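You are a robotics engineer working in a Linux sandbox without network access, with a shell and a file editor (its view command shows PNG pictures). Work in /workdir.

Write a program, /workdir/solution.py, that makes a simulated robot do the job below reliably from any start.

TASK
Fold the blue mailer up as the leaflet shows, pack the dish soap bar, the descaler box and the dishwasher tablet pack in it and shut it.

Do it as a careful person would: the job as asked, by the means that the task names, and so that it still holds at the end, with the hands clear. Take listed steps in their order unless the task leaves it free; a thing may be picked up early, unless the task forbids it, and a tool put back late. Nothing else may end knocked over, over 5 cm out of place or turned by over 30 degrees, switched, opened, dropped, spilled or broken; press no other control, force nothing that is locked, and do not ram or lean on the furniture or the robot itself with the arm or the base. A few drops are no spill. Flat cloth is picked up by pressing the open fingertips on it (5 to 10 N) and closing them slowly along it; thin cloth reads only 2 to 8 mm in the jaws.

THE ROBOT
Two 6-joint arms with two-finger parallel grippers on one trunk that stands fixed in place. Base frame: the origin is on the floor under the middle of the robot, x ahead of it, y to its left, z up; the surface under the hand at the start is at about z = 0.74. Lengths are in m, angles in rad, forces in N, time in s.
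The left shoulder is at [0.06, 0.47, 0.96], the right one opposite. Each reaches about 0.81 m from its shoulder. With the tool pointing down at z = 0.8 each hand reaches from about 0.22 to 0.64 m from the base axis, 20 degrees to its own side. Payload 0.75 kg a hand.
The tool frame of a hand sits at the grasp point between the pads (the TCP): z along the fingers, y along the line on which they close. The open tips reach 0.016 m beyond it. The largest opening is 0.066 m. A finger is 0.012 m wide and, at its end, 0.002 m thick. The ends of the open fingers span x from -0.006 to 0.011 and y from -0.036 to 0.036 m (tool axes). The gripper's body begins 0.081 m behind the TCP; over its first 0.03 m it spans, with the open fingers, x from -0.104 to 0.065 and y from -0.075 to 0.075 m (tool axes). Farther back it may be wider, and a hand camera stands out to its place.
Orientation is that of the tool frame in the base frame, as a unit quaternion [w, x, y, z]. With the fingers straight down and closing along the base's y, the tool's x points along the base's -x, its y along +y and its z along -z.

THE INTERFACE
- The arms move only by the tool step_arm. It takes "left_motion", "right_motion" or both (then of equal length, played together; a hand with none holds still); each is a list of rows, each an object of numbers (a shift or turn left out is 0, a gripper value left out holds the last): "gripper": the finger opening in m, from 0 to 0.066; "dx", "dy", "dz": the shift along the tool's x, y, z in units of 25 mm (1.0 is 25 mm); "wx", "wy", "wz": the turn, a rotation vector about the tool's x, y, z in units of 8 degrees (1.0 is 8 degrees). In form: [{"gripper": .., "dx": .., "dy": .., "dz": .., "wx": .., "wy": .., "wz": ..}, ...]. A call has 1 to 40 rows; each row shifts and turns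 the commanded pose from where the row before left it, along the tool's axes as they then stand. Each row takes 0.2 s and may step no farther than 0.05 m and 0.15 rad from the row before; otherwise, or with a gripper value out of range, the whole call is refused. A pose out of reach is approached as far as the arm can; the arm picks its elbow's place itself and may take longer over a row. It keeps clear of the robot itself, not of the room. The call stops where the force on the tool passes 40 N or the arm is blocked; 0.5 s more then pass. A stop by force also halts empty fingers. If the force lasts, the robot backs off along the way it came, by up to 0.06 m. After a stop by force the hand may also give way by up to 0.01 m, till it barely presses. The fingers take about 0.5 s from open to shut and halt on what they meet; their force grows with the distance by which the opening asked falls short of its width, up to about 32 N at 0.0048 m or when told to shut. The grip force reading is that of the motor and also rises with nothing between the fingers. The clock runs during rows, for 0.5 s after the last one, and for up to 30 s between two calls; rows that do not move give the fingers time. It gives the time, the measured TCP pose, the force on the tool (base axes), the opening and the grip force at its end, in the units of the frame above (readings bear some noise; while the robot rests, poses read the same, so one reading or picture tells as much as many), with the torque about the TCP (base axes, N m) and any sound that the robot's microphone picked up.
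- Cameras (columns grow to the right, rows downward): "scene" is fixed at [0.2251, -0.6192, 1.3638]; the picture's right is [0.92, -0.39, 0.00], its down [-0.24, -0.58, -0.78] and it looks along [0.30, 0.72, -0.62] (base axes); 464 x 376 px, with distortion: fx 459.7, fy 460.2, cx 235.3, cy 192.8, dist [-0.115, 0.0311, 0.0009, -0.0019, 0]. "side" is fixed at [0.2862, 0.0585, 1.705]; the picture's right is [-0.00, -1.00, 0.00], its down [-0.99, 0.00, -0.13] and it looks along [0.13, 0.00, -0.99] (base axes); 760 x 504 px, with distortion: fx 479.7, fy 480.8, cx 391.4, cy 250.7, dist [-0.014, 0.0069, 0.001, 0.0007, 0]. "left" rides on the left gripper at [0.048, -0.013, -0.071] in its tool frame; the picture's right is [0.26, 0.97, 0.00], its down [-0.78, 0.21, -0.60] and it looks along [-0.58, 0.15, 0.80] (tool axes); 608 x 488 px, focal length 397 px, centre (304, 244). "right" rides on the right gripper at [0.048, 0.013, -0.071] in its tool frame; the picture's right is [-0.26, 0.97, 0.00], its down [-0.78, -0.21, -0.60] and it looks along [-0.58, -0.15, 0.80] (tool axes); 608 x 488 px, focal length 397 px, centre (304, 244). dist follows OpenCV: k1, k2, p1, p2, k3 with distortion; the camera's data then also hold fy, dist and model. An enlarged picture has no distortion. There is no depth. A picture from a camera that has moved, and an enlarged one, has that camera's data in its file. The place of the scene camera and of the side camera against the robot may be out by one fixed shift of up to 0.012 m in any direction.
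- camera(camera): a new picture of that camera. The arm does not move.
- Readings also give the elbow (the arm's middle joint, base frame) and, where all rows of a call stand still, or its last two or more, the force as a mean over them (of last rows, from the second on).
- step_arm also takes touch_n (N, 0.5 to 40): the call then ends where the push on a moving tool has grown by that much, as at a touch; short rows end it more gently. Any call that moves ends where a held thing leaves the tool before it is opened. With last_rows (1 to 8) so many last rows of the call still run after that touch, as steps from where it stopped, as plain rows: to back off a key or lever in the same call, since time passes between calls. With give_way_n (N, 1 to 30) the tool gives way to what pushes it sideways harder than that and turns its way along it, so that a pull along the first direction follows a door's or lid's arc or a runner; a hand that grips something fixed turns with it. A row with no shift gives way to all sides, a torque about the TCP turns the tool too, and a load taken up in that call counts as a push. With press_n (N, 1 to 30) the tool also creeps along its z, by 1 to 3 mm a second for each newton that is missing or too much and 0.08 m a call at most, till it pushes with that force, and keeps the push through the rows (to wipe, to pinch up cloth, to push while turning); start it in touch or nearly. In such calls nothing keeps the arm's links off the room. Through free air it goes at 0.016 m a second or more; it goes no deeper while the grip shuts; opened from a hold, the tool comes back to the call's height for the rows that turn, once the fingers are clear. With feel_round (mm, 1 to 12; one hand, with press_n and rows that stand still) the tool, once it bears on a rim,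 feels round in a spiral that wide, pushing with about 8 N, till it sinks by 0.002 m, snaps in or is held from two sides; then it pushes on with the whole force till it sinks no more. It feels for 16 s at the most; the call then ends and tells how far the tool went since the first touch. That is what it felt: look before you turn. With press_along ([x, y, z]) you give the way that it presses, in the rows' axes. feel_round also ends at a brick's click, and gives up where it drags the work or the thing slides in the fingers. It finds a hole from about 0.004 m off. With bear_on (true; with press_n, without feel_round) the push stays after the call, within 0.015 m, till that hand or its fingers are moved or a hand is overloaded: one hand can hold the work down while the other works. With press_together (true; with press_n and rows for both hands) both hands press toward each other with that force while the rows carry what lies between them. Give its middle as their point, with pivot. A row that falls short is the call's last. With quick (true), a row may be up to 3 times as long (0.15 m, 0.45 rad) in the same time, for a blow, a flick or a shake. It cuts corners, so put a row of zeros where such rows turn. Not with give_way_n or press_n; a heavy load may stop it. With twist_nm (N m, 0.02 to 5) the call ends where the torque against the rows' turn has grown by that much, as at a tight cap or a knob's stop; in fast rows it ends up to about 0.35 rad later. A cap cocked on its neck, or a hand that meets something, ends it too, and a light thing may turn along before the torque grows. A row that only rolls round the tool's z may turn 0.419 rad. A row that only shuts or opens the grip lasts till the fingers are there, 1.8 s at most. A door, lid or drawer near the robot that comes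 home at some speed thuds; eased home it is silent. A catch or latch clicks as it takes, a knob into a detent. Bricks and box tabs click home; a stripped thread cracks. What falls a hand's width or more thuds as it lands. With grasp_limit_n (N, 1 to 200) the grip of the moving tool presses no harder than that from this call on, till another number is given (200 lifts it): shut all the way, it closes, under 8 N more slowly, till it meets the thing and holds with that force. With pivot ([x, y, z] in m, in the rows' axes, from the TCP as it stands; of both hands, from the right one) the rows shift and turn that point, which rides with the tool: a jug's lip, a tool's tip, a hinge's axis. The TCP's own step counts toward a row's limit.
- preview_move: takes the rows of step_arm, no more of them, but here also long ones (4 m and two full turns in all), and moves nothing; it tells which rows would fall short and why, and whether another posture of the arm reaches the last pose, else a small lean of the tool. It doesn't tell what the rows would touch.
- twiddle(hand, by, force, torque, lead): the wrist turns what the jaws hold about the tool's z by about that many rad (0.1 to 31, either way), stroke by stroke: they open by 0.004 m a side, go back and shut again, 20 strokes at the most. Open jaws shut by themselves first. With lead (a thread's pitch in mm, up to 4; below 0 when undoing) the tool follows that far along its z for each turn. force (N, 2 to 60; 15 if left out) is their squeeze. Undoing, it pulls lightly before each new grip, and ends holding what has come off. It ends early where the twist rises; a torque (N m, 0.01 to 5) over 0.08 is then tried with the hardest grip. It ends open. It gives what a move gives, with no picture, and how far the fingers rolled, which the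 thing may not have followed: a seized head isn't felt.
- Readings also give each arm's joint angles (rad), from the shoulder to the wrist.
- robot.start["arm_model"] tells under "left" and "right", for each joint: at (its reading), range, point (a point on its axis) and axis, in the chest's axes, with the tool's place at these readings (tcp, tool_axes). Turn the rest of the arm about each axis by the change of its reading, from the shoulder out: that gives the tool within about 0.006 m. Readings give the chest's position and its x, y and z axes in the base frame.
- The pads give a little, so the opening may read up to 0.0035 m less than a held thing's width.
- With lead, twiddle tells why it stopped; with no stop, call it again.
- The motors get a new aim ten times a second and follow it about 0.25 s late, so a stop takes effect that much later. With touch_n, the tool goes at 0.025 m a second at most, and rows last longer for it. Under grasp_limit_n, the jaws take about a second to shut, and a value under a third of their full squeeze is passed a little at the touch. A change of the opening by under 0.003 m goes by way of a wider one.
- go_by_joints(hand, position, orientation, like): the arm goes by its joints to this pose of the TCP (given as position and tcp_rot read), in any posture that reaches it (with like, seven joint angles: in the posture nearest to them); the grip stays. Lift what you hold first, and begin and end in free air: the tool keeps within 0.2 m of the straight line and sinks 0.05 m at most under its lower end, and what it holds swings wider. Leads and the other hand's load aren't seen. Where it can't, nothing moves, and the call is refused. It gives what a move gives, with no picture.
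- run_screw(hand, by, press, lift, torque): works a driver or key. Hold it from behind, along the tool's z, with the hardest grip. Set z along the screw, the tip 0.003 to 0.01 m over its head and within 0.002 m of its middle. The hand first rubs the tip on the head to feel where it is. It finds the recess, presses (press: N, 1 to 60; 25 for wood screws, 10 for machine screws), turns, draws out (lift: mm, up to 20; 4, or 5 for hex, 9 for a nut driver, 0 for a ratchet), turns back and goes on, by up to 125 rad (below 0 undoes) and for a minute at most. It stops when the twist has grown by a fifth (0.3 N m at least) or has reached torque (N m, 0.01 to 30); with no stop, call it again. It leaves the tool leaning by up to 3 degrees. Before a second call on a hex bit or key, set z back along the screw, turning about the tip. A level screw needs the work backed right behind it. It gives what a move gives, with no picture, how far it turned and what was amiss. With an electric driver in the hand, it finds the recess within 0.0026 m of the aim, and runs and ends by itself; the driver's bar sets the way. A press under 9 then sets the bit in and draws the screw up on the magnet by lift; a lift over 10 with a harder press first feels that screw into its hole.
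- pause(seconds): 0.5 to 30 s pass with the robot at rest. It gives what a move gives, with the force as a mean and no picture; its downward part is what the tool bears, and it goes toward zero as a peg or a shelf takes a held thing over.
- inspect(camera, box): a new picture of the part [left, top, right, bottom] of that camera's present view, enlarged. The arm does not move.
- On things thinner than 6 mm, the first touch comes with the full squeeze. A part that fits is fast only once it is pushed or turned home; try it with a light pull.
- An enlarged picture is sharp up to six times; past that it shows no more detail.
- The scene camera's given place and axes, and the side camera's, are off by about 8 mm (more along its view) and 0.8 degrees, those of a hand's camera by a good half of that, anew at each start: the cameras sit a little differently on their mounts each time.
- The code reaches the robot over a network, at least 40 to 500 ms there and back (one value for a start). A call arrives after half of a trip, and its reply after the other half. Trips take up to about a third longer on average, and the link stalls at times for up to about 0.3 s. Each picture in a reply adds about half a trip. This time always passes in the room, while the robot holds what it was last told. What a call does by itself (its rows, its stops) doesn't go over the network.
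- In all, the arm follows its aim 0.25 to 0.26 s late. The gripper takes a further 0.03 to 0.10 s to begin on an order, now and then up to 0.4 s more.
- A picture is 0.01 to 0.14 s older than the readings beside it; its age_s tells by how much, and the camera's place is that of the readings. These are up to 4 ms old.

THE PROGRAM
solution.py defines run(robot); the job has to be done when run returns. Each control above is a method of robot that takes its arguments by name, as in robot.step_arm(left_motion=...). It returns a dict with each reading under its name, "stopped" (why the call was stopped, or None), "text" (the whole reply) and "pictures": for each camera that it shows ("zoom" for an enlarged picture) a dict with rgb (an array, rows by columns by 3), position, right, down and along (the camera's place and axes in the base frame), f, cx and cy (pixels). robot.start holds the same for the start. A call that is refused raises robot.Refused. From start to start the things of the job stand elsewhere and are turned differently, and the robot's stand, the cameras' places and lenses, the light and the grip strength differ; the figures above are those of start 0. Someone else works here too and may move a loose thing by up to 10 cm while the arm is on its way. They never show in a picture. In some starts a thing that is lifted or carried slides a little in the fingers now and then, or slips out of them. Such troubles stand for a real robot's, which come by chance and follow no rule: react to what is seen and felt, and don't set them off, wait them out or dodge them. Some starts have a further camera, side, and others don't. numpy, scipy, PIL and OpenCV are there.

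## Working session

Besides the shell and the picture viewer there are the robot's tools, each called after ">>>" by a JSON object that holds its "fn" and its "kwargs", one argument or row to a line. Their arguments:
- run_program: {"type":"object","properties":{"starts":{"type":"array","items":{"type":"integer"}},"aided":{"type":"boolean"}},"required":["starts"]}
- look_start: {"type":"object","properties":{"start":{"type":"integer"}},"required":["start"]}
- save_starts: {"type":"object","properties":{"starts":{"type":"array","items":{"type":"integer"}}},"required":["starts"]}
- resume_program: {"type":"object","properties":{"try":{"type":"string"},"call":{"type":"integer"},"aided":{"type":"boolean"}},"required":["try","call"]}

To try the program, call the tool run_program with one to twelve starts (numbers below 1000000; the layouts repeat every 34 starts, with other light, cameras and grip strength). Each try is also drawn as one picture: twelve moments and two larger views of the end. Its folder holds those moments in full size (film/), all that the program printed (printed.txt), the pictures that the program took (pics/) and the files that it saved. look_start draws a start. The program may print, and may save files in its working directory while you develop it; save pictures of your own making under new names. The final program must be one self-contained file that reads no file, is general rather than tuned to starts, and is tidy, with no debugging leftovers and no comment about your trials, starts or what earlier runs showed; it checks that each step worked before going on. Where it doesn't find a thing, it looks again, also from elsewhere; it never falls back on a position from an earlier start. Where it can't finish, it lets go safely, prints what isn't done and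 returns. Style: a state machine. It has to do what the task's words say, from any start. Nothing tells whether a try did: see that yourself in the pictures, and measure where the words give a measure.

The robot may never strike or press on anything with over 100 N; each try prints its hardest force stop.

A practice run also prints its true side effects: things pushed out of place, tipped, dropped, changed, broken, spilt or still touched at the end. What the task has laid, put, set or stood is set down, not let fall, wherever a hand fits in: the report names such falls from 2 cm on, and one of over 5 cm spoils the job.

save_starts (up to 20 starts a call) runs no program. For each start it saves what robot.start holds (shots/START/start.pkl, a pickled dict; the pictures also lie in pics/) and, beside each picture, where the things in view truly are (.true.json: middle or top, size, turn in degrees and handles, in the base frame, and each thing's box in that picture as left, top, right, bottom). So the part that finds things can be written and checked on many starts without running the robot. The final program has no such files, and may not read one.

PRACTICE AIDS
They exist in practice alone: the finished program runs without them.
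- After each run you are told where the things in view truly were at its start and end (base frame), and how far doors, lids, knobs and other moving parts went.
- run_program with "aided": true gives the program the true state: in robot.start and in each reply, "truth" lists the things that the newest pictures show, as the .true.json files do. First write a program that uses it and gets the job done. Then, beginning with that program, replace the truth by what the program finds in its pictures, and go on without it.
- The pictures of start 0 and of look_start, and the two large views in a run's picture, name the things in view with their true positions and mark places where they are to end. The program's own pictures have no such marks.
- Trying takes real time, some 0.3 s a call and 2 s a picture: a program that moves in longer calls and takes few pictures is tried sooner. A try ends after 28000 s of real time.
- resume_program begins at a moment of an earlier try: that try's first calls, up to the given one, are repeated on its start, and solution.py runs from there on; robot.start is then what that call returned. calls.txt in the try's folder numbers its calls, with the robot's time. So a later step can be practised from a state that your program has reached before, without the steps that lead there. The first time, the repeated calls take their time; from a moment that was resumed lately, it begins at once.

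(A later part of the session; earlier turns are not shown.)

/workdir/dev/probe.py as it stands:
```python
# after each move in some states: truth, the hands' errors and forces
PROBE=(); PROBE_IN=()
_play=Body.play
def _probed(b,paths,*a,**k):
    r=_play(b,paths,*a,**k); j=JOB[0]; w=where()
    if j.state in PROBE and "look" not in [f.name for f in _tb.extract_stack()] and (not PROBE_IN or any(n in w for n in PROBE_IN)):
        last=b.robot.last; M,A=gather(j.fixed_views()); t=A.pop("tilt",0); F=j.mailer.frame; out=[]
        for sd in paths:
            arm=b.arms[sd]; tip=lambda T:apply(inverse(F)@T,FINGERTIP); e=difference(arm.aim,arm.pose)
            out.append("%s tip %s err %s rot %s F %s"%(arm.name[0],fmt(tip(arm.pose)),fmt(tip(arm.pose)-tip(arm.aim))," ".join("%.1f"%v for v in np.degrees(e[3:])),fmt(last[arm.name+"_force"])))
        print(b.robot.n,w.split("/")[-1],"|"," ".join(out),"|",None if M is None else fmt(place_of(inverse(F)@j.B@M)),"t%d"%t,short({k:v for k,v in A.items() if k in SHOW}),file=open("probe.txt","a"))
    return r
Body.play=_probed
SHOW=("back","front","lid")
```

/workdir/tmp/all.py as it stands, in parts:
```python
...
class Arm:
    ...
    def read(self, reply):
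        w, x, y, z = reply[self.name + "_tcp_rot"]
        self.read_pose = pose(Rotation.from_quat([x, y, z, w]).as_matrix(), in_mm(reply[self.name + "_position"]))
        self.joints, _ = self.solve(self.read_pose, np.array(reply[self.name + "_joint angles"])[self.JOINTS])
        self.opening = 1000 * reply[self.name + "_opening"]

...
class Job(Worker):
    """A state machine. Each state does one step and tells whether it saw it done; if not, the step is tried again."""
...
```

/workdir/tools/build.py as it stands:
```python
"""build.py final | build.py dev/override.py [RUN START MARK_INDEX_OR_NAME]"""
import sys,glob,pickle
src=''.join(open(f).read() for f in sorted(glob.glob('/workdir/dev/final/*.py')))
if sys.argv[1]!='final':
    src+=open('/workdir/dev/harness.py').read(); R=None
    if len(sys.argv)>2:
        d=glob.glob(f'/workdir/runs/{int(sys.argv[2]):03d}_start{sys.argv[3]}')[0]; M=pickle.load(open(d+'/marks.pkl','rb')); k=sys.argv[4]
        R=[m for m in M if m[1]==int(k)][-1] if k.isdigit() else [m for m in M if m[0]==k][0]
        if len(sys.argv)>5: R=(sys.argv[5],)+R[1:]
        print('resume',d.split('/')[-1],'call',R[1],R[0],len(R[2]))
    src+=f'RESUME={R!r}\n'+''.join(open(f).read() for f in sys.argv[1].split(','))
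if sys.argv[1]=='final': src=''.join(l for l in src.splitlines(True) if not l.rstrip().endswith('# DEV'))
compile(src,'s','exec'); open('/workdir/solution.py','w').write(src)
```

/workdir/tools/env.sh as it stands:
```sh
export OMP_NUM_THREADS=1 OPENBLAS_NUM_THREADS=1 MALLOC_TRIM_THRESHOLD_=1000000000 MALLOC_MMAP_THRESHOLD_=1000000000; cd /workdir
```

```bash
cd /workdir && grep -n "def prying" -A12 dev/final/75_poses.py; grep -n "def under_wall" -A12 dev/final/75_poses.py; grep -n "def on_end_wall" -A6 dev/final/75_poses.py; grep -n "EAR_END" dev/final/*.py | head -3
```

```text
31:def prying(end, out, z, x=72, veer=0):
32-    """The open right hand, with its lower fingertip beside the ear of an end wall."""
33-    return from_side(RIGHT, [end * x, -out, z], 33, veer=veer, offset=OPEN / 2)
34-
35-
36-def on_end_wall(end):
37-    heading, lean = (-60, 18) if end == FRONT else (0, 8)
38-    return on_table(end * 74, 25, heading) @ pressing(LEFT, 0, 0, CARD, lean)
39-
40-
41-def under_wall(end, angle, out):
42-    veer = np.interp(angle, [30, 60], [-12, 0]) if end == FRONT else 0
43-    return prying(end, out, 0.5 + 50 * sin(angle), HALF_DEPTH + 50 * cos(angle) + 4 * sin(angle), veer)
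41:def under_wall(end, angle, out):
42-    veer = np.interp(angle, [30, 60], [-12, 0]) if end == FRONT else 0
43-    return prying(end, out, 0.5 + 50 * sin(angle), HALF_DEPTH + 50 * cos(angle) + 4 * sin(angle), veer)
44-
45-
46-def behind_lid(angle, radius=155, out=52, dip=None, veer=0):
47-    """The shut right hand behind the back wall and the lid, which stand at an angle."""
48-    point = behind_wall(BACK, angle, radius, np.interp(angle, [20, 90, 150], [14, 9, 5]), -out)
49-    return from_side(RIGHT, point, dip or np.interp(angle, [15, 50, 100, 150], [41, 18, 18, 28]), veer=veer)
50-
51-
52-def down_the_lid():
53-    """The hand's way from behind the lid, which leans forward, to the back wall."""
36:def on_end_wall(end):
37-    heading, lean = (-60, 18) if end == FRONT else (0, 8)
38-    return on_table(end * 74, 25, heading) @ pressing(LEFT, 0, 0, CARD, lean)
39-
40-
41-def under_wall(end, angle, out):
42-    veer = np.interp(angle, [30, 60], [-12, 0]) if end == FRONT else 0
dev/final/30_mailer.py:6:EAR_CREASE, EAR_END = 79.9, 121
dev/final/90_job.py:279:        self.reach(RIGHT, finger(EAR_END + 16, 45), OPEN)
dev/final/90_job.py:280:        self.go(RIGHT, [finger(EAR_END + 10, 8)])
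```

```bash
cd /workdir && . tools/env.sh && grep -h "FAILED" runs/07[0-9]_*/printed.txt runs/08*/printed.txt | sed 's/ [0-9]*$//' | sort | uniq -c | sort -rn; ls -d runs/07[0-9]_* runs/08* | wc -l; ls runs/07[0-9]_*/log.pkl runs/08*/log.pkl | wc -l
python3 - <<'EOF'
import pickle,glob
for f in sorted(glob.glob('runs/07[4-9]_*/log.pkl')+glob.glob('runs/08*/log.pkl')):
    L=pickle.load(open(f,'rb')); out=[]
    for e in L:
        if e['kind']=='track' and e['state'].startswith('lift') and e['where'].split('/')[-1].startswith('lift_wall'):
            n='right %s ear'%e['state'].split()[2]; w=e['state'].split()[2]
            if e['doubts'].get(n,0)>5 or e['angles'][w]>10: out.append('%s%.0f/%s'%(w[0],e['result'][1][n], '%.0f'%e['true'][1][n] if n in e['true'][1] else '?'))
    print(f.split('/')[1],' '.join(out))
EOF
```

```text
     22 FAILED lay the blank straight
     17 FAILED pack the descaler box
     13 FAILED pack the tablet pack
     12 FAILED pack the soap bar
      6 FAILED stand the back wall up
      6 FAILED fold the left wing
      4 FAILED raise the right wall
      3 FAILED stand the front wall up
      3 FAILED lock the left wall
      3 FAILED fold the left ears in
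      2 FAILED shut the lid
      2 FAILED lift the back wall
      2      FAILED 370 35 14  fr86 lbe89 lt84 lw99 li51 rbe89 rfe89 ri98 ro90 rt81 rw98 tu-29
      2      FAILED 362 -4 6  fr87 lbe89 lt82 lw98 li53 rbe89 rfe89 ri98 ro90 rt82 rw99 tu-22
      2      FAILED 356 22 5  fr88 lbe89 lt86 lw99 li53 rbe89 rfe89 ri98 ro90 rt82 rw99 tu-32
      2      FAILED 318 -4 19 
      1 shut lid #615      FAILED 370 35 14  ba91 fr86 lw99 li51 rbe89 rfe89 ri98 ro90 rt81 rw98 tu-29
      1 shut lid #565      FAILED 362 -4 6  ba91 fr87 li53 rbe89 rfe89 ri98 ro90 rt82 rw99 tu-22
      1 lay blank straight #93      FAILED 369 -121 -2 
      1 lay blank straight #67      FAILED 365 -124 0 
      1 lay blank straight #30      FAILED 375 4 -6 
      1 lay blank straight #30      FAILED 359 0 -5 
      1 lay blank straight #28      FAILED 362 -115 -5 
      1 FAILED raise the left wall
      1 FAILED lock the right wall
      1 FAILED lift the front wall
      1      FAILED 356 22 5  ba91 fr88 li53 rbe89 rfe89 ri98 ro90 rt82 rw99 tu-32
      1      FAILED 353 -33 13  lbe89 li99 lo90 lt81 rbe89 rfe89 ri95 ro90 rt84
      1      FAILED 351 -36 14  lbe89 li99 lo90 lt81 rbe89 rfe89 ri95 ro90 rt84
      1      FAILED 350 -39 15  lbe89 li98 lo90 lt81 rbe89 rfe89 ri95 ro90 rt84
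      1      FAILED 310 -7 15 
104
78
074_start149 f16/15 f17/16 b16/14 b14/13
074_start151 f15/13 f17/16 b15/15 b15/15
074_start153 f15/14 f16/16 b16/16 b16/16
074_start155 f16/12 f17/16 b19/18 b16/16
074_start156 f16/15 f17/16 b18/17 b18/17
074_start157 f15/13 f17/16 b16/16 b15/15
074_start158 f17/14 f17/16 b17/16 b15/15
075_start147 f18/15 f18/17 b15/14 b14/13
075_start150 f16/14 f17/16 b14/14 b15/14
075_start152 f17/15 f17/16 b17/16 b15/14
075_start154 f16/15 f17/16 b13/13 b13/12
075_start155 f17/14 f16/16 b18/17 b17/16
075_start160 f16/13 f17/16 b16/15 b13/13
075_start161 f18/16 f17/16 b15/14 b13/12
075_start162 f17/15 f17/16 b17/16 b15/14
075_start164 f16/14 f17/16 b17/16 b16/16
075_start173 f17/15 f17/16 b16/16 b14/14
076_start152 f15/? f17/? b18/? b17/?
076_start155 f16/? f17/? b15/? b13/?
076_start161 f15/? f17/? b16/? b14/?
076_start162 f18/? f17/? b16/? b14/?
076_start164 f14/? f17/? b15/? b17/?
076_start165 f17/? f16/? b13/? b12/?
076_start166 f16/? f17/? b17/? b13/?
076_start167 f15/? f17/? b17/? b14/?
076_start168 f15/? f16/? b16/? b15/?
076_start169 f17/? f16/? b15/? b13/?
077_start204 f14/13 f17/16 b16/15 b13/13
077_start205 f15/12 f17/16 b16/15 b15/15
077_start206 f14/13 f17/16 b13/14 b12/12
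077_start207 f14/13 f16/16 b16/16 b15/15
077_start208 f17/15 f17/16 b17/16 b16/15
077_start209 f16/14 f17/16 b15/14 b15/14
077_start210 f15/14 f17/16 b16/15 b14/14
077_start211 f13/12 f17/16 b15/14 b13/12
077_start212 f16/14 f17/16 b13/14 b13/13
077_start213 f15/13 f17/16 b16/15 b13/13
079_start219 f18/16 f17/16 b16/15 b17/16
079_start245 
080_start219 f16/13 f17/16 b17/16 b18/18
080_start223 f15/13 f17/16 b14/13 b13/12
080_start224 f17/14 f18/16 b15/14 b14/14
080_start225 f18/16 f18/17 b16/16 b16/16
080_start226 f16/13 f17/16 b16/15 b16/16
080_start227 f16/14 f17/16 b16/16 b16/16
080_start228 f15/13 f16/16 b15/14 b13/13
080_start245 f14/13 f17/16 b17/16 b16/15
083_start229 f15/13 f17/16 b0/0 b-0/0 b-0/0 b14/13 b13/12
083_start231 f14/12 f16/15 b16/15 b15/14
083_start232 f14/12 f17/16 b14/14 b16/15
083_start245 f15/14 f17/16 b15/15 b17/16
```

```bash
cd /workdir && cat dev/final/80_worker.py
```

```text
# ---------------------------------------------------------------- working on the mailer

class Worker:
    """Moves the hands round the mailer without touching anything, holds it, and keeps track of it."""

    CLEARANCE = 18
    PINCHED = ("front wall", "tuck flap")
    FIXED = 0.3
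    SURVEY = [((0, 0.3, -1), (1, 0.7, 0), (440, 10), 380), ((0, 0.25, -1), (1, 0, 0), (560, 100), 380),
              ((0, 0, -1), (1, 0, 0), (510, 280), 380), ((0, 0.35, -1), (0, -1, 0), (350, 290), 330),
              ((-0.4, 0, -1), (1, 0, 0), (340, 280), 330), ((0, 0.6, -1), (0.3, 1, 0), (350, 40), 380)]
    LOOKS = [[((-0.3, 1, -0.55), (1, 0, 0), (25, 40, 50), 260), ((-0.3, 1, -1), (1, 0, 0), (25, 40, 50), 280)],
             [((0, 0.45, -1), (1, 0.3, 0), (0, 60, 20), 270), ((0, 0.7, -1), (1, 0, 0), (0, 60, 20), 300)]]

    def __init__(self, robot):
        self.body = Body(robot)
        self.arms = self.body.arms
        self.room, self.mailer, self.items = Room(), None, things_to_pack()
        self.holds = {LEFT: None, RIGHT: None}
        self.measured, self.doubts = dict.fromkeys(NAMES, 0.0), dict.fromkeys(NAMES, self.FIXED)

    def surroundings(self, side, without=None):
        points = [self.arms[-side].shape(self.arms[-side].joints)]
        points += [item.points() for item in self.items if item.frame is not None and item is not without]
        return cKDTree(np.vstack(points + ([self.mailer.points()] if self.mailer else [])))

    def clearance(self, side, q, grip, surroundings):
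        points = self.arms[side].shape(q, grip)
        nearest = surroundings.query(points, distance_upper_bound=60)[0].min()
        return min(self.room.clearance(points), points[:, 2].min() + 3, nearest)

    def is_free(self, side, T, grip, margin, without=None):
        q = self.arms[side].posture(T)
        return q is not None and q[4] > 0.25 and self.clearance(side, q, grip, self.surroundings(side, without)) > margin

    def rest_pose(self, side):
        return pose(axes_from(np.array([0, -0.2 * side, -1]), -X), [370, side * 330, 270])

    def route(self, side, target, grip):
        """The shortest joint path to target that keeps clear of everything; with a thing in the hand, a low one."""
        arm, around = self.arms[side], self.surroundings(side)
        heights = cache(lambda *q: arm.pose_at(np.array(q))[2, 3] if len(arm.held) else 1)

        def by_way_of(*poses):
            return [[]] + [[q] for q in map(arm.posture, poses) if q is not None]

        def near(T):
            return by_way_of(shift(z=60) @ T, T @ shift(z=-70), shift(y=80 * side, z=30) @ T, shift(z=130) @ T)

        def cost(path):
            lengths = np.abs(np.diff(path, axis=0) * [3, 3, 3, 1, 1, 1]).max(1) + 0.1
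            return lengths @ np.convolve([heights(*q) for q in path], [1, 1], "valid")

        ends = [arm.goal, arm.posture(target)]
        if ends[1] is None:
            raise Trouble(f"the {arm.name} arm cannot reach {np.round(target[:3, 3])}")
        slack = [(arm.pose_at(q)[:3, 3], min(self.clearance(side, q, g, around) for g in grips))
                 for q, grips in zip(ends, ([arm.grip, grip], [grip]))]
        legs = {}

        def margin(a, b):
            key = a.tobytes(), b.tobytes()
            if key not in legs:
                margins = []
                for q in np.linspace(a, b, int(np.abs((b - a) * [5, 5, 4, 2, 2, 1]).max() / 0.2) + 3)[1:]:
                    place = arm.pose_at(q)[:3, 3]
                    wanted = min([self.CLEARANCE] + [room - 3 + 0.2 * np.linalg.norm(place - at) for at, room in slack])
                    margins.append(self.clearance(side, q, grip, around) - wanted)
                legs[key] = min(margins)
            return legs[key]

        detours = itertools.product((-30, 40), (150 * side, 220 * side), (-50, 15)) if len(arm.held) else ()
        middles = by_way_of(self.rest_pose(side), *(shift(*detour) @ target for detour in detours))
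        routes = sorted(([ends[0], *away, *middle, *toward, ends[1]] for away, middle, toward
                         in itertools.product(near(arm.aim), middles, near(target))), key=cost)
        for tolerance in (0, 5, 10):
            for path in routes:
                if all(margin(a, b) >= -tolerance for a, b in zip(path, path[1:])):
                    return path[1:]
        raise Trouble(f"the {arm.name} hand has no free way to {np.round(target[:3, 3])}")

    def travel(self, side, target, grip):
        arm = self.arms[side]
        self.body.play({side: self.route(side, target, grip)}, {side: grip})
        self.body.true_up(side, may_anchor=not self.holds[-side])

    def reach(self, side, T, grip):
        self.travel(side, self.mailer.frame @ T, grip)

    def approach(self, side, T, grip):
        """Reach toward the mailer; if the other hand does not hold it, see that it is still there."""
        frame, other = self.mailer.frame, self.arms[-side]
        gap = cKDTree(other.shape(other.joints)).query(apply(frame @ T, hand_points(side, grip)))[0].min()
        if gap < 40 and not self.holds[-side]:
            self.park(-side)
        self.reach(side, T, grip)
        if not self.holds[-side]:
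            self.measure()
            if not is_near(frame, self.mailer.frame, 10, 5):
                raise Trouble("the mailer has been moved")
            if self.mailer.angles["base"] > 65:
                raise Trouble("the mailer lies on its back")

    def go(self, side, poses, grip=None, load=None, **how):
        """Move a hand in straight lines through poses in the mailer's frame."""
        frame = self.mailer.frame
        self.body.move({side: [frame @ T for T in poses]}, grips={} if grip is None else {side: grip},
                       loads={} if load is None else {side: frame[:3, :3] @ load}, **how)

    def aim(self, side):
        return inverse(self.mailer.frame) @ self.arms[side].aim

    def press(self, side, name, T, force, grip=OPEN):
        """Hold the mailer down with the fingertips."""
        self.release(side)
        self.approach(side, shift(z=35 + 70 * sin(self.mailer.angles["base"])) @ T, grip)
        self.expect({"base": 0}, self.FIXED)
        self.go(side, [shift(z=7) @ T])
        self.body.settle(side)
        self.holds[side] = name
        self.go(side, [T], pace=3)
        self.go(side, [T], load=-force * Z)

    def pinch(self, side, name, T, approach, force):
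        """Take hold of a panel and bear down on it."""
        self.release(side)
        self.approach(side, approach @ T, 50)
        self.go(side, [T])
        self.body.settle(side)
        self.holds[side] = name
        self.go(side, [T, T], grip=0)
        if not self.is_holding(side, name):
            raise Trouble(f"the {SIDES[side]} hand did not get hold of the {name}")
        self.go(side, [T], load=-force * Z)

    def is_holding(self, side, name):
        return self.holds[side] == name and (name not in self.PINCHED or 1 < self.arms[side].opening < 5)

    def withdraw(self, side, grip):
        """Let go and draw back. While its back wall is low, a free mailer tips over onto it."""
        arm = self.arms[side]
        self.body.move({side: [arm.aim] * 2}, grips={side: grip}, loads={side: np.zeros(3)})
        self.holds[side] = None
        homeward = unit(arm.points[1] - arm.aim[:3, 3])
        ways = [shift(*35 * (Z - arm.aim[:3, 2] + share * homeward)) @ arm.aim for share in (0, 0.5, 1, 1.5)]
        self.body.move({side: [next((T for T in ways if arm.posture(T) is not None), ways[-1])]})
        if self.mailer and not self.holds[-side] and 10 < self.mailer.angles["back"] < 60:
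            self.expect({"base": self.mailer.angles["back"]})

    def release(self, side):
        if self.holds[side]:
            self.withdraw(side, 50 if self.holds[side] in self.PINCHED else self.arms[side].grip)

    def park(self, side):
        """Let go, and take a hand out of the way."""
        self.release(side)
        if not is_near(self.arms[side].aim, self.rest_pose(side), 20, 10):
            self.travel(side, self.rest_pose(side), OPEN)

    def rest(self):
        self.park(RIGHT)
        self.park(LEFT)

    def survey_views(self, distance=1.0):
        """Pictures of the whole table from high up, by both hands and by the fixed cameras."""
        views = []
        for direction, housing, (x, y), reach in self.SURVEY:
            for side, arm in self.arms.items():
                T = viewpoint(arm, direction, housing, np.array([x, side * y, 0]), reach * distance)
                if self.is_free(side, T, OPEN, self.CLEARANCE):
                    self.travel(side, T, OPEN)
                    views.append(self.body.hand_view(side))
        self.rest()
        return views + [self.body.fixed_view(name) for name in self.body.fixed]

    def look(self, side, choices):
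        """A picture from the first of some viewpoints that the hand can take, in a list; else an empty list."""
        for direction, housing, (x, out, z), distance in choices:
            target = apply(self.mailer.frame, [x, side * out, z])
            T = viewpoint(self.arms[side], direction, housing, target, distance)
            if self.is_free(side, T, OPEN, self.CLEARANCE):
                self.travel(side, T, OPEN)
                return [self.body.hand_view(side)]
        return []

    def fixed_views(self, radius=190):
        return [self.body.fixed_view(name, apply(self.mailer.frame, [20, 0, 50]), radius) for name in self.body.fixed]

    def expect(self, angles, doubt=30):
        """Note the angles that the next moves should leave, and how far from them the creases may be."""
        self.mailer = self.mailer.changed(**angles)
        self.doubts |= dict.fromkeys(angles, doubt)

    def follow(self, mailer):
        """Note how the mailer stands now; what is packed has moved with it."""
        for item in self.items:
            if item.packed:
                item.frame = mailer.frame @ inverse(self.mailer.frame) @ item.frame
        self.mailer = mailer

    def measure(self, *lookers):
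        """Look at the mailer, with these free hands too, and bring its pose and its angles up to date."""
        views = [view for side in lookers for choices in self.LOOKS for view in self.look(side, choices)]
        views += [self.body.hand_view(side) for side, arm in self.arms.items()
                  if side not in lookers and arm.grip > 30 and not len(arm.held)]
        self.follow(self.track(views + self.fixed_views()))
        self.measured, self.doubts = self.mailer.angles, {name: min(doubt, 4) for name, doubt in self.doubts.items()}
        return self.measured

    def track(self, views):
        tracker = Tracker(views, self.mailer.frame[:3, 3])
        mailer = tracker.fit(self.mailer, self.measured, self.doubts)
        if tracker.misfit(mailer, self.arms.values()) > 0.08:
            tracker = Tracker(views + self.fixed_views(330), self.mailer.frame[:3, 3])
            mailer = max(mailer, tracker.fit(tracker.search(self.mailer), self.measured, self.doubts), key=tracker.cover)
        if tracker.misfit(mailer, self.arms.values()) > 0.3:
            raise Trouble("the mailer does not look as it should")
        return mailer
```

```bash
cd /workdir && awk '$1>=547 && $1<=583' runs/083_start232/moves.txt | cut -c1-170; echo; cat runs/083_start245/moves.txt | awk '$1>=488 && $1<=561'  | cut -c1-170
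```

```text
548 853s raise_side:1949 | L -8 210 172 e -2 1 -1 r0.3 F 3 -2 -1 g66 | R -48 -33 46 e -1 -1 -1 r1.9 F -1 1 17 g2 | 
549 854s raise_side:1950 | L -7 210 172 e -1 1 -1 r0.2 F 2 -1 -2 g66 | R -49 -52 64 e -2 -1 -2 r0.6 F 1 1 2 g2 | 
550 856s raise_side:1951 | L -5 164 76 e 1 0 -2 r0.4 F -2 2 1 g66 | R -49 -52 65 e -2 -1 -2 r0.4 F 1 0 1 g2 | 
551 859s raise_side:1954 | L -6 132 121 e -0 -0 -1 r0.3 F -2 2 2 g66 | R -39 -36 58 e 9 -4 12 r1.7 F -5 -11 27 g3 | 
552 860s raise_side:1956 | L -5 71 146 e 1 -1 1 r0.4 F -2 2 1 g66 | R -38 -36 58 e 9 -4 12 r1.8 F -4 -11 25 g2 | 
553 862s raise_side:1957 | L -5 16 113 e 1 -1 1 r0.3 F -1 3 2 g66 | R -38 -35 58 e 9 -4 12 r1.9 F -4 -9 25 g2 | 
554 865s raise_side:1958 | L -4 182 156 e 2 0 -2 r0.2 F 2 -2 -2 g66 | R -38 -35 58 e 9 -3 12 r1.8 F -4 -8 23 g2 | 
555 872s raise_side:1962 | L -9 182 148 e 0 1 -0 r0.4 F -3 1 1 g66 | R -38 -34 58 e 9 -3 12 r1.9 F -2 -8 22 g2 | 
557 874s raise_side:1962 | L -86 132 170 e -1 -0 2 r0.1 F 0 -0 -2 g66 | R -38 -34 58 e 9 -3 12 r2.0 F -2 -7 22 g2 | 
561 879s carry:1787 | L -2 431 256 e -0 1 2 r0.6 F 3 -1 -0 g66 | R -45 -28 58 e 9 -2 12 r2.0 F -2 -7 22 g2 | 
562 880s carry:1789 | L -3 431 256 e -1 2 2 r0.5 F 2 -1 1 g66 | R -48 -25 59 e 5 2 8 r1.0 F 0 -2 1 g2 | 
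563 882s carry:1790 | L -3 431 256 e -1 2 2 r0.5 F 3 -1 0 g66 | R -48 -12 58 e 9 0 8 r1.4 F -2 -6 12 g2 | 
564 883s carry:1792 | L -9 418 256 e -1 2 2 r0.5 F 4 -1 -1 g66 | R -44 -25 58 e 9 1 12 r1.9 F -3 -7 28 g2 | 
565 886s carry:1793 | L -10 182 147 e 2 1 -2 r0.6 F -2 2 1 g66 | R -44 -25 59 e 9 1 12 r2.0 F -3 -6 28 g2 | 
567 889s carry:1793 | L -87 130 168 e -1 0 -1 r0.5 F -0 -0 -2 g66 | R -44 -25 59 e 9 2 12 r2.0 F -3 -7 28 g2 | 
571 897s raise_side:1949 | L -6 210 172 e 0 0 -0 r0.0 F 2 -2 -1 g66 | R -46 -28 58 e 9 2 12 r2.2 F -2 -6 27 g2 | 
572 898s raise_side:1950 | L -6 210 172 e 0 1 -0 r0.2 F 2 -2 -1 g66 | R -55 -50 65 e 0 -0 -2 r0.4 F 2 -0 3 g3 | 
573 901s raise_side:1951 | L -7 169 65 e -1 1 -2 r0.3 F -1 2 3 g66 | R -55 -50 65 e 0 -0 -2 r0.3 F 1 1 2 g2 | 
574 903s raise_side:1954 | L -4 136 118 e 2 4 -3 r0.7 F -1 3 0 g66 | R -49 -34 57 e 6 -3 11 r1.6 F -5 -11 25 g3 | 
575 905s raise_side:1956 | L -5 73 142 e 1 1 -3 r0.5 F -2 3 1 g66 | R -48 -33 57 e 7 -3 11 r1.7 F -4 -9 24 g2 | 
576 907s raise_side:1957 | L -4 19 112 e 2 2 -1 r0.4 F -0 4 3 g65 | R -48 -33 57 e 7 -3 11 r1.8 F -4 -9 22 g3 | 
577 910s raise_side:1958 | L -5 183 155 e 1 1 -3 r0.5 F 2 -1 -2 g66 | R -48 -33 57 e 7 -2 11 r1.8 F -4 -9 22 g3 | 
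578 917s raise_side:1962 | L -13 181 147 e 0 1 -2 r0.1 F 0 -1 1 g66 | R -48 -32 57 e 7 -1 11 r2.0 F -3 -7 20 g2 | 
580 920s raise_side:1962 | L -90 127 169 e -3 -3 0 r0.5 F 1 0 -3 g66 | R -48 -32 57 e 7 -1 11 r2.0 F -3 -6 20 g2 | 

491 710s carry:1787 | L -54 39 32 e 0 5 -1 r3.4 F -3 5 18 g2 | R 6 -310 257 e 1 -0 3 r0.4 F 0 0 -2 g66 | 
492 711s carry:1789 | L -53 35 36 e 1 1 -1 r0.7 F 1 -1 -3 g2 | R 6 -310 257 e 1 -1 3 r0.4 F 0 1 -2 g66 | 
493 712s carry:1790 | L -59 25 37 e -0 0 -0 r0.4 F 2 -2 -2 g2 | R 6 -310 258 e 1 -1 3 r0.4 F 0 1 -2 g66 | 
494 713s carry:1792 | L -56 35 32 e -2 1 -1 r2.7 F -2 0 18 g2 | R -15 -305 258 e 1 -1 4 r0.5 F 1 1 -2 g66 | 
495 716s carry:1793 | L -56 35 32 e -2 1 -1 r3.1 F -1 -0 16 g2 | R 11 -178 136 e -0 -1 -2 r0.5 F -2 -0 1 g66 | 
497 718s carry:1793 | L -56 35 32 e -2 1 -1 r3.1 F -1 2 17 g2 | R -69 -141 156 e -1 2 -1 r0.5 F 2 2 -1 g66 | 
501 720s recover:1633 | L -55 40 32 e -2 1 -1 r3.1 F -2 1 17 g2 | R -72 -137 156 e 0 0 -1 r0.3 F 3 2 -0 g66 | 
502 721s recover:1633 | L -55 40 32 e -2 1 -1 r3.1 F -1 1 17 g2 | R -70 -151 224 e -0 0 0 r0.2 F -0 0 -2 g66 | 
503 723s recover:1633 | L -60 40 18 e -8 2 -15 r1.7 F 1 -1 -2 g66 | R -70 -152 224 e 0 -0 1 r0.2 F -1 -0 -2 g66 | 
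504 724s recover:1633 | L -55 61 93 e 1 -0 -1 r0.3 F 3 -3 -2 g66 | R -69 -152 225 e 0 -0 1 r0.3 F -0 1 -2 g66 | 
505 726s recover:1637 | L -55 63 93 e 0 1 -1 r0.4 F 3 -2 -4 g66 | R -23 -300 256 e 1 1 2 r0.5 F 1 1 -2 g66 | 
506 730s recover:1637 | L -117 348 256 e 2 2 2 r0.5 F 3 -1 1 g66 | R -23 -301 257 e 1 -0 3 r0.4 F 0 0 -1 g66 | 
507 733s recover:1641 | L -117 348 256 e 2 2 2 r0.5 F 2 -1 0 g66 | R 6 -178 136 e -2 -1 -2 r0.4 F -3 -1 1 g66 | 
509 736s recover:1641 | L -117 349 256 e 2 2 2 r0.5 F 2 -1 0 g66 | R -71 -139 157 e -1 1 0 r0.5 F 2 2 -1 g66 | 
514 740s hold:1813 | L -35 135 183 e 1 -0 -1 r0.5 F -3 2 0 g66 | R -70 -137 156 e -1 0 -0 r0.5 F 2 1 -1 g66 | 
516 741s hold:1813 | L -88 108 151 e -1 -1 0 r0.3 F 3 -3 -0 g66 | R -71 -138 156 e -1 0 -0 r0.5 F 2 1 -0 g66 | 
521 746s hold:1814 | L -52 75 92 e -1 1 -1 r0.3 F 1 -1 1 g50 | R -71 -137 157 e -1 0 0 r0.5 F 3 1 -2 g66 | 
526 748s hold:1814 | L -50 43 33 e -1 1 0 r0.3 F -2 2 2 g50 | R -71 -137 157 e -1 0 0 r0.4 F 2 1 -1 g66 | 
527 748s hold:1814 | L -48 42 33 e 0 -0 -1 r0.2 F -2 1 1 g50 | R -71 -137 157 e -1 0 0 r0.4 F 1 1 -1 g66 | 
528 750s hold:1814 | L -47 41 33 e 1 -1 0 r0.4 F -1 1 1 g2 | R -71 -137 157 e -1 0 0 r0.4 F 2 2 -2 g66 | 
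529 751s hold:1814 | L -48 41 33 e -0 -1 -0 r2.6 F -2 -2 15 g2 | R -71 -137 157 e -1 0 0 r0.4 F 1 1 -1 g66 | 
530 753s hold:1817 | L -48 41 33 e 0 -1 -0 r2.9 F -3 -0 14 g2 | R 5 -178 137 e 2 -2 -2 r0.4 F -2 0 2 g66 | 
532 756s hold:1817 | L -48 41 33 e -0 -1 -1 r3.0 F -2 -0 14 g2 | R -74 -137 157 e -1 1 1 r0.2 F 3 2 -0 g66 | 
536 758s carry:1787 | L -50 41 33 e 0 -0 -1 r3.0 F -2 -0 15 g2 | R -28 -300 255 e -1 -0 1 r0.1 F 0 0 -2 g66 | 
537 760s carry:1789 | L -49 41 37 e 1 -1 -0 r0.1 F 2 -2 -3 g2 | R -28 -300 255 e -1 -1 1 r0.3 F 0 -0 -2 g66 | 
538 761s carry:1790 | L -44 48 37 e -1 0 -0 r0.3 F -3 2 2 g2 | R -28 -300 256 e -1 -1 1 r0.3 F -0 1 -0 g66 | 
539 762s carry:1792 | L -51 42 33 e -1 1 -1 r2.5 F -4 2 16 g2 | R -17 -305 256 e -1 -1 2 r0.2 F -0 -0 -2 g66 | 
540 764s carry:1793 | L -51 42 33 e -1 1 -1 r2.7 F -4 1 16 g2 | R 13 -178 136 e 1 -1 -2 r0.4 F -2 0 1 g66 | 
542 767s carry:1793 | L -51 42 33 e -1 1 -1 r2.8 F -3 0 15 g2 | R -69 -141 156 e -1 1 -0 r0.5 F 4 1 -0 g66 | 
546 773s lock_side:1984 | L -49 41 33 e -1 1 -1 r2.9 F -3 1 15 g2 | R -8 -223 84 e -2 -0 -1 r0.6 F 0 0 1 g66 | 
547 774s lock_side:1985 | L -49 41 33 e -1 1 -1 r2.9 F -3 0 15 g2 | R -6 -223 85 e -0 -0 -0 r0.3 F 2 1 -2 g66 | 
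548 778s lock_side:1988 | L -48 41 32 e -1 1 -1 r2.9 F -3 0 16 g2 | R -5 -61 38 e 1 2 2 r0.6 F -2 -3 3 g66 | 
549 780s lock_side:1991 | L -48 42 33 e 0 2 -1 r2.9 F -2 2 17 g2 | R -6 -70 15 e -0 3 1 r0.5 F -2 -2 3 g30 | 
550 781s lock_side:1993 | L -45 45 33 e 3 5 -1 r2.8 F -1 1 15 g2 | R -3 -76 15 e 3 4 3 r1.3 F 5 6 1 g8 | 
551 782s lock_side:1996 | L -44 45 33 e 4 5 -1 r2.9 F -1 1 16 g2 | R -4 -76 14 e 2 4 4 r1.6 F 5 3 11 g9 | 
552 784s lock_side:1996 | L -45 44 33 e 3 4 -1 r2.9 F -0 0 15 g2 | R -7 -76 6 e -1 4 -1 r1.6 F 4 4 12 g9 | 
553 785s lock_side:2000 | L -44 44 32 e 3 4 -1 r2.9 F -0 1 15 g2 | R -7 -76 6 e 0 0 -0 r0.5 F -1 -1 11 g8 | 
554 786s lock_side:2001 | L -45 44 33 e 3 4 -1 r3.1 F -1 2 15 g2 | R -8 -81 18 e -2 -1 -2 r0.8 F 2 1 -2 g45 | 
555 788s lock_side:2002 | L -45 44 33 e 3 4 -1 r3.1 F -1 0 16 g2 | R -17 -82 99 e -1 1 -1 r0.3 F 1 -0 -1 g45 | 
556 794s lock_side:2005 | L -45 44 32 e 3 4 -1 r3.1 F -0 1 16 g2 | R 14 -177 138 e 2 0 -1 r1.1 F 2 1 1 g66 | 
558 796s lock_side:2005 | L -44 44 32 e 3 4 -1 r3.1 F -1 1 15 g2 | R -68 -141 158 e -0 1 1 r0.7 F 2 2 -1 g66 | 
```

```bash
cd /workdir && grep -n "def tilted" -A42 dev/final/75_poses.py; for d in runs/080_*; do echo $d; grep -h "raise_side" $d/probe.txt | awk 'NR==2||NR==3||NR==4' | cut -c1-190 >/dev/null; python3 - "$d" <<'EOF'
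import sys,re
L=open(sys.argv[1]+'/probe.txt').read().splitlines()
ln=sorted({l.split()[1] for l in L if 'raise_side' in l})
for l in L:
    if l.split()[1]==ln[2]: print('   ',l[:170])
EOF
done
```

```text
100:def tilted(side, share):
101-    """The mailer tipped over its far edge, so that a side flap leaves the table."""
102-    if side == RIGHT:
103-        return turn(X, -12 * share, [0, 217, 0])
104-    return shift(z=5 * share) @ turn(X, 20 * share, [0, -84.7, 0])
105-
106-
107-def under_flap(side, angle, tilt=0, out=0, up=0, radius=None):
108-    """An open hand with its lower finger under a side flap."""
109-    u, z = on_flap(angle, 0, 0, (radius or np.interp(angle, [15, 55], [98, 114])) - WALL - WALL_TOP)
110-    _, y, z = apply(tilted(side, tilt), [0, side * (u + out), z + up])
111-    return at_flap(side, (side * y, z), 33, OPEN / 2)
112-
113-
114-def way_under_flap(side, lower=0):
115-    """The open hand's way in under a side flap of the tilted mailer, which sags in the other hand's pinch."""
116-    beyond, depth = (55, 38) if side == RIGHT else (43, 48)
117-    return [under_flap(side, 0, 1, out, up) for out, up in ((75, 25), (beyond, -depth - lower), (0, -depth - lower))]
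118-
119-
120-def rolling_in(side):
121-    """The inner finger's way on a raised side flap, till the outer wall stands and the inner one hangs inside."""
122-    return [at_flap(side, on_flap(*creases), dip, -OPEN / 2) for *creases, dip in (
123-        (36, 24, 2, 44, 68), (50, 28, 8, 45, 68), (65, 32, 11, 44, 68), (80, 35, 13, 44, 68), (93, 36, 13, 44, 68),
124-        (93, 50, 14, 44, 69), (92, 64, 14, 44, 71), (92, 78, 14, 44, 74), (91, 92, 14, 46, 78), (90, 95, 18, 49, 81),
125-        (90, 95, 25, 53, 84))]
126-
127-
128-def squeezing_in(side):
129-    """The inner finger's further way, while the hand closes on the wall."""
130-    poses = []
131-    for share in np.linspace(0, 1, 8)[1:]:
132-        top = 88 - 3.7 * share
133-        poses.append(at_flap(side, on_flap(90, top, 120 + 42 * share - top, 54), 84 + 6 * share, 18 * share - OPEN / 2))
134-    return poses
135-
136-
137-def across_side_wall(side, z, out=75, opening=10):
138-    return at_flap(side, (out, z), 90, -opening / 2)
139-
140-
141-def beside_lid(x, out):
142-    return from_side(RIGHT, [x, -out, 160], 25, FRONT, roll=15, offset=OPEN / 2)
runs/080_start219
    410 raise_side:1937 | r tip -8 -162 73 err -2 0 -2 rot -0.3 0.5 0.1 F -1 -1 2 | -3 5 1 t14 ba78 fr82 lo4
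    514 raise_side:1937 | l tip -7 160 90 err -1 0 0 rot 0.1 0.3 -0.2 F -1 3 2 | -3 -7 -1 t18 ba89 fr89 ro90
runs/080_start223
    413 raise_side:1937 | r tip -8 -162 72 err -2 -0 -2 rot -0.3 0.3 -0.0 F -2 -2 2 | -1 4 1 t15 ba78 fr81 lo4
    515 raise_side:1937 | l tip -11 163 85 err -5 3 -4 rot 0.8 0.8 -0.5 F -2 2 2 | -2 -11 -1 t16 ba88 fr90 ro90
runs/080_start224
    440 raise_side:1937 | r tip -9 -165 72 err -3 -2 -2 rot -0.1 0.2 -0.1 F -1 -1 2 | -0 4 1 t14 ba79 fr81 lo4
    543 raise_side:1937 | l tip -8 161 87 err -2 2 -2 rot 0.5 0.3 -0.1 F -2 2 2 | -3 -12 -0 t15 ba88 fr89 ro90
runs/080_start225
    352 raise_side:1937 | r tip -8 -164 72 err -2 -1 -3 rot -0.4 0.5 0.1 F -2 -1 2 | -1 6 1 t15 ba78 fr79 lo4
    455 raise_side:1937 | l tip -8 159 88 err -2 -1 -1 rot -0.1 -0.1 -0.3 F -1 1 2 | -1 -11 -2 t18 ba86 fr87 ro90
runs/080_start226
    381 raise_side:1937 | r tip -7 -162 75 err -1 -0 0 rot 0.3 0.0 -0.1 F -2 -1 1 | -1 5 1 t15 ba77 fr81 lo4
    475 raise_side:1937 | l tip -9 161 87 err -3 1 -2 rot 0.5 0.8 -0.3 F -1 1 2 | -6 -9 -0 t17 ba87 fr89 ro90
runs/080_start227
    466 raise_side:1937 | r tip -7 -162 72 err -1 0 -2 rot -0.0 0.4 0.2 F -2 -1 2 | -4 6 2 t14 ba77 fr80 lo4
    570 raise_side:1937 | l tip -7 161 87 err -1 1 -2 rot 0.5 -0.1 0.1 F -2 2 1 | -3 -9 -1 t15 ba86 fr87 ro90
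runs/080_start228
    348 raise_side:1937 | r tip -9 -164 73 err -3 -1 -2 rot -0.1 0.4 0.3 F -2 -1 1 | 1 5 1 t15 ba78 fr80 lo4
    443 raise_side:1937 | l tip -6 161 87 err -0 1 -3 rot 0.3 0.5 0.1 F -2 1 1 | -1 -11 -2 t17 ba86 fr87 ro90
runs/080_start245
    495 raise_side:1937 | r tip -8 -164 73 err -2 -2 -2 rot -0.3 0.2 0.1 F -2 -2 3 | -4 5 1 t14 ba77 fr80 lo4
    619 raise_side:1937 | l tip -7 161 87 err -1 1 -3 rot -0.1 0.3 -0.1 F -1 2 1 | -1 -10 -2 t15 ba84 fr87 ro90
```

```bash
cd /workdir && for d in runs/080_* runs/083_*; do echo -n "$d "; grep -E "raise_side" $d/moves.txt | awk -F'|' '{print $1 "|" $3}' | grep -E "g[23] " | sed -n '1p;2p;4p' | cut -d'|' -f2 | tr '\n' '|'; echo; done
cat > dev/t.py <<'EOF'
SHOW=("back","front","left outer","right outer","base","left top","left inner")
PROBE=("raise the right wall","raise the left wall"); PROBE_IN=("raise_side",); Job.TRIES=4
STOP_AT=("lock the left wall",)
EOF
. tools/env.sh; python3 tools/build.py dev/aid.py,dev/probe.py,dev/t.py 83 232 547
```

```text
runs/080_start219  R -46 -32 45 e -2 -1 -1 r2.1 F -0 1 17 g2 | R -47 -51 64 e -3 -1 -3 r0.7 F 0 1 1 g2 | R -47 -35 45 e -2 -4 -2 r2.1 F -5 -9 17 g2 |
runs/080_start223  R -48 -33 45 e 0 -0 -1 r2.9 F -0 -0 14 g2 | R -48 -54 62 e 0 -3 -4 r1.0 F 2 -0 1 g2 | R -48 -39 45 e 0 -7 -1 r2.1 F -4 -9 19 g2 |
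runs/080_start224  R -47 -32 45 e -0 1 -1 r2.8 F -0 -0 14 g2 | R -48 -53 63 e -1 -1 -4 r0.8 F 1 0 0 g2 | R -48 -38 45 e -1 -6 -2 r1.9 F -4 -9 14 g2 |
runs/080_start225  R -50 -33 46 e 0 0 -0 r2.9 F -1 -1 13 g2 | R -48 -55 64 e 1 -3 -2 r1.0 F 1 1 1 g2 | R -49 -39 46 e 1 -6 -0 r1.9 F -6 -11 21 g2 |
runs/080_start226  R -47 -31 46 e 1 2 -0 r1.8 F -0 -0 15 g3 | R -51 -52 63 e -3 0 -3 r0.9 F 1 1 1 g3 | R -48 -37 46 e 1 -4 -0 r1.5 F -4 -9 20 g2 |
runs/080_start227  R -49 -31 49 e -0 -0 3 r2.3 F -1 0 12 g2 | R -50 -50 64 e -1 -0 -2 r0.4 F 0 0 1 g2 | R -49 -35 49 e -1 -4 3 r1.7 F -3 -2 13 g3 |
runs/080_start228  R -49 -32 46 e 1 0 0 r1.9 F -2 1 14 g2 | R -49 -54 63 e 2 -2 -3 r0.6 F 1 1 1 g2 | R -48 -39 46 e 2 -6 -0 r1.6 F -5 -10 20 g3 |
runs/080_start245  R -49 -34 45 e -5 -1 -2 r2.7 F 0 -0 20 g2 | R -48 -53 62 e -3 -2 -5 r1.0 F 1 1 -0 g2 | R -48 -41 45 e -3 -9 -2 r2.5 F -3 -6 14 g2 |
runs/083_start229  R -49 -33 45 e -1 -0 -2 r2.7 F -0 0 15 g2 | R -51 -53 60 e -3 -1 -6 r1.1 F 0 0 1 g2 | R -48 -37 45 e 0 -4 -2 r2.0 F -6 -10 22 g3 |
runs/083_start231  R -50 -31 46 e -2 -2 -0 r2.4 F 1 -1 9 g2 | R -51 -48 65 e -3 1 -3 r0.9 F 0 1 1 g2 | R -49 -30 46 e -1 -1 -0 r1.7 F -5 -9 20 g3 |
runs/083_start232  R -48 -33 46 e -1 -1 -1 r1.9 F -1 1 17 g2 | R -49 -52 64 e -2 -1 -2 r0.6 F 1 1 2 g2 | R -39 -36 58 e 9 -4 12 r1.7 F -5 -11 27 g3 |
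runs/083_start245  R -51 -33 43 e -1 -0 -3 r3.3 F -0 0 15 g2 | R -52 -52 63 e -2 -1 -4 r0.6 F -0 0 1 g2 | R -54 -40 44 e -4 -8 -3 r3.0 F -4 -6 12 g2 |
resume 083_start232 call 547 raise the left wall 154069
```

>>> {"fn": "resume_program", "kwargs": {
  "try": "083_start232",
  "call": 547,
  "aided": true
}}

```text
start 232: the program ran to its end; ended at 999 s after 126 calls; force stops 0; side effects: parcel front is still touched; picture: runs/084_start232/film.png
truly, at the start (base frame, m): blue mailer middle [0.416, -0.161, 0.741], turned -92.0 degrees; dish soap bar middle [0.324, 0.159, 0.749], turned -132.0 degrees; blue mailer inside top [0.42, -0.161, 0.743], turned -92.0 degrees; descaler box middle [0.515, 0.147, 0.748], turned 40.0 degrees; dishwasher tablet pack middle [0.559, -0.353, 0.748], turned 127.0 degrees; blue mailer left inner wall middle [0.423, 0.022, 0.741], turned to -0.0 degrees (shut 90.0, open 0.0); blue mailer left wall top middle [0.422, -0.011, 0.741], turned to -0.0 degrees (shut 90.0, open 0.0); blue mailer left front ear middle [0.344, -0.059, 0.741], turned to -0.0 degrees (shut 90.0, open 0.0); blue mailer left outer wall middle [0.42, -0.046, 0.741], turned to -0.0 degrees (shut 90.0, open 0.0); vent tube middle [0.422, 0.275, 0.8], turned -90.0 degrees; blue mailer right wall top middle [0.41, -0.311, 0.741], turned to -0.0 degrees (shut 90.0, open 0.0); blue mailer left back ear middle [0.495, -0.065, 0.741], turned to 0.0 degrees (shut 90.0, open 0.0); blue mailer right inner wall middle [0.409, -0.345, 0.741], turned to -0.0 degrees (shut 90.0, open 0.0); blue mailer right outer wall middle [0.411, -0.276, 0.741], turned to -0.0 degrees (shut 90.0, open 0.0); blue mailer right front ear middle [0.337, -0.258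, 0.741], turned to -0.0 degrees (shut 90.0, open 0.0); blue mailer front wall middle [0.339, -0.158, 0.741], turned to 0.0 degrees (shut 90.0, open 0.0)
truly, at the end (base frame, m): blue mailer middle [0.375, -0.105, 0.742], turned -88.0 degrees; dish soap bar middle [0.286, 0.375, 0.749], turned 90.0 degrees; blue mailer inside top [0.379, -0.105, 0.743], turned -88.0 degrees; descaler box middle [0.32, 0.273, 0.748], turned 60.0 degrees; dishwasher tablet pack middle [0.559, -0.353, 0.748], turned 127.0 degrees; blue mailer front wall middle [0.329, -0.107, 0.773], turned to 88.0 degrees (shut 90.0, open 0.0); blue mailer right front ear middle [0.351, -0.186, 0.772], turned to 89.3 degrees (shut 90.0, open 0.0); blue mailer right wall top middle [0.378, -0.185, 0.805], turned to 82.0 degrees (shut 90.0, open 0.0); blue mailer right inner wall middle [0.378, -0.182, 0.775], turned to 97.3 degrees (shut 90.0, open 0.0); blue mailer right outer wall middle [0.378, -0.189, 0.773], turned to 89.6 degrees (shut 90.0, open 0.0); blue mailer right back ear middle [0.406, -0.184, 0.773], turned to 89.3 degrees (shut 90.0, open 0.0); blue mailer back wall middle [0.424, -0.104, 0.773], turned to 84.7 degrees (shut 90.0, open 0.0); blue mailer lid middle [0.43, -0.104, 0.848], turned to 0.3 degrees (shut 90.0, open 0.0); blue mailer right lid wing middle [0.433, -0.198, 0.847], turned to 0.1 degrees (shut 90.0, open 0.0); blue mailer left front ear middle [0.346, -0.024, 0.772], turned to 83.0 degrees (shut 90.0, open 0.0); blue mailer left inner wall middle [0.371, 0.034, 0.822], turned to 1.4 degrees (shut 90.0, open 0.0)
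truly, parts that move: blue mailer left inner wall turns from 90 (shut) to 0 (open) degrees: -0 at the start, -0 to 14 on the way, 1.4 at the end; blue mailer left wall top turns from 90 (shut) to 0 (open) degrees: -0 at the start, -0 to 54.1 on the way, 54.1 at the end; blue mailer left front ear turns from 90 (shut) to 0 (open) degrees: -0 at the start, -43.8 to 131.7 on the way, 83 at the end; blue mailer left outer wall turns from 90 (shut) to 0 (open) degrees: -0 at the start, -0.2 to 41.2 on the way, 41.2 at the end; blue mailer right wall top turns from 90 (shut) to 0 (open) degrees: -0 at the start, -0 to 96.6 on the way, 82 at the end; blue mailer left back ear turns from 90 (shut) to 0 (open) degrees: 0 at the start, -40.5 to 148.6 on the way, 84.6 at the end; blue mailer right inner wall turns from 90 (shut) to 0 (open) degrees: -0 at the start, -0 to 110.2 on the way, 97.3 at the end; blue mailer right outer wall turns from 90 (shut) to 0 (open) degrees: -0 at the start, -0.1 to 90.4 on the way, 89.6 at the end
FAILED raise the left wall 574
FAILED raise the left wall 619
FAILED raise the left wall 646
calls 673 time 998.2 MB 142
```

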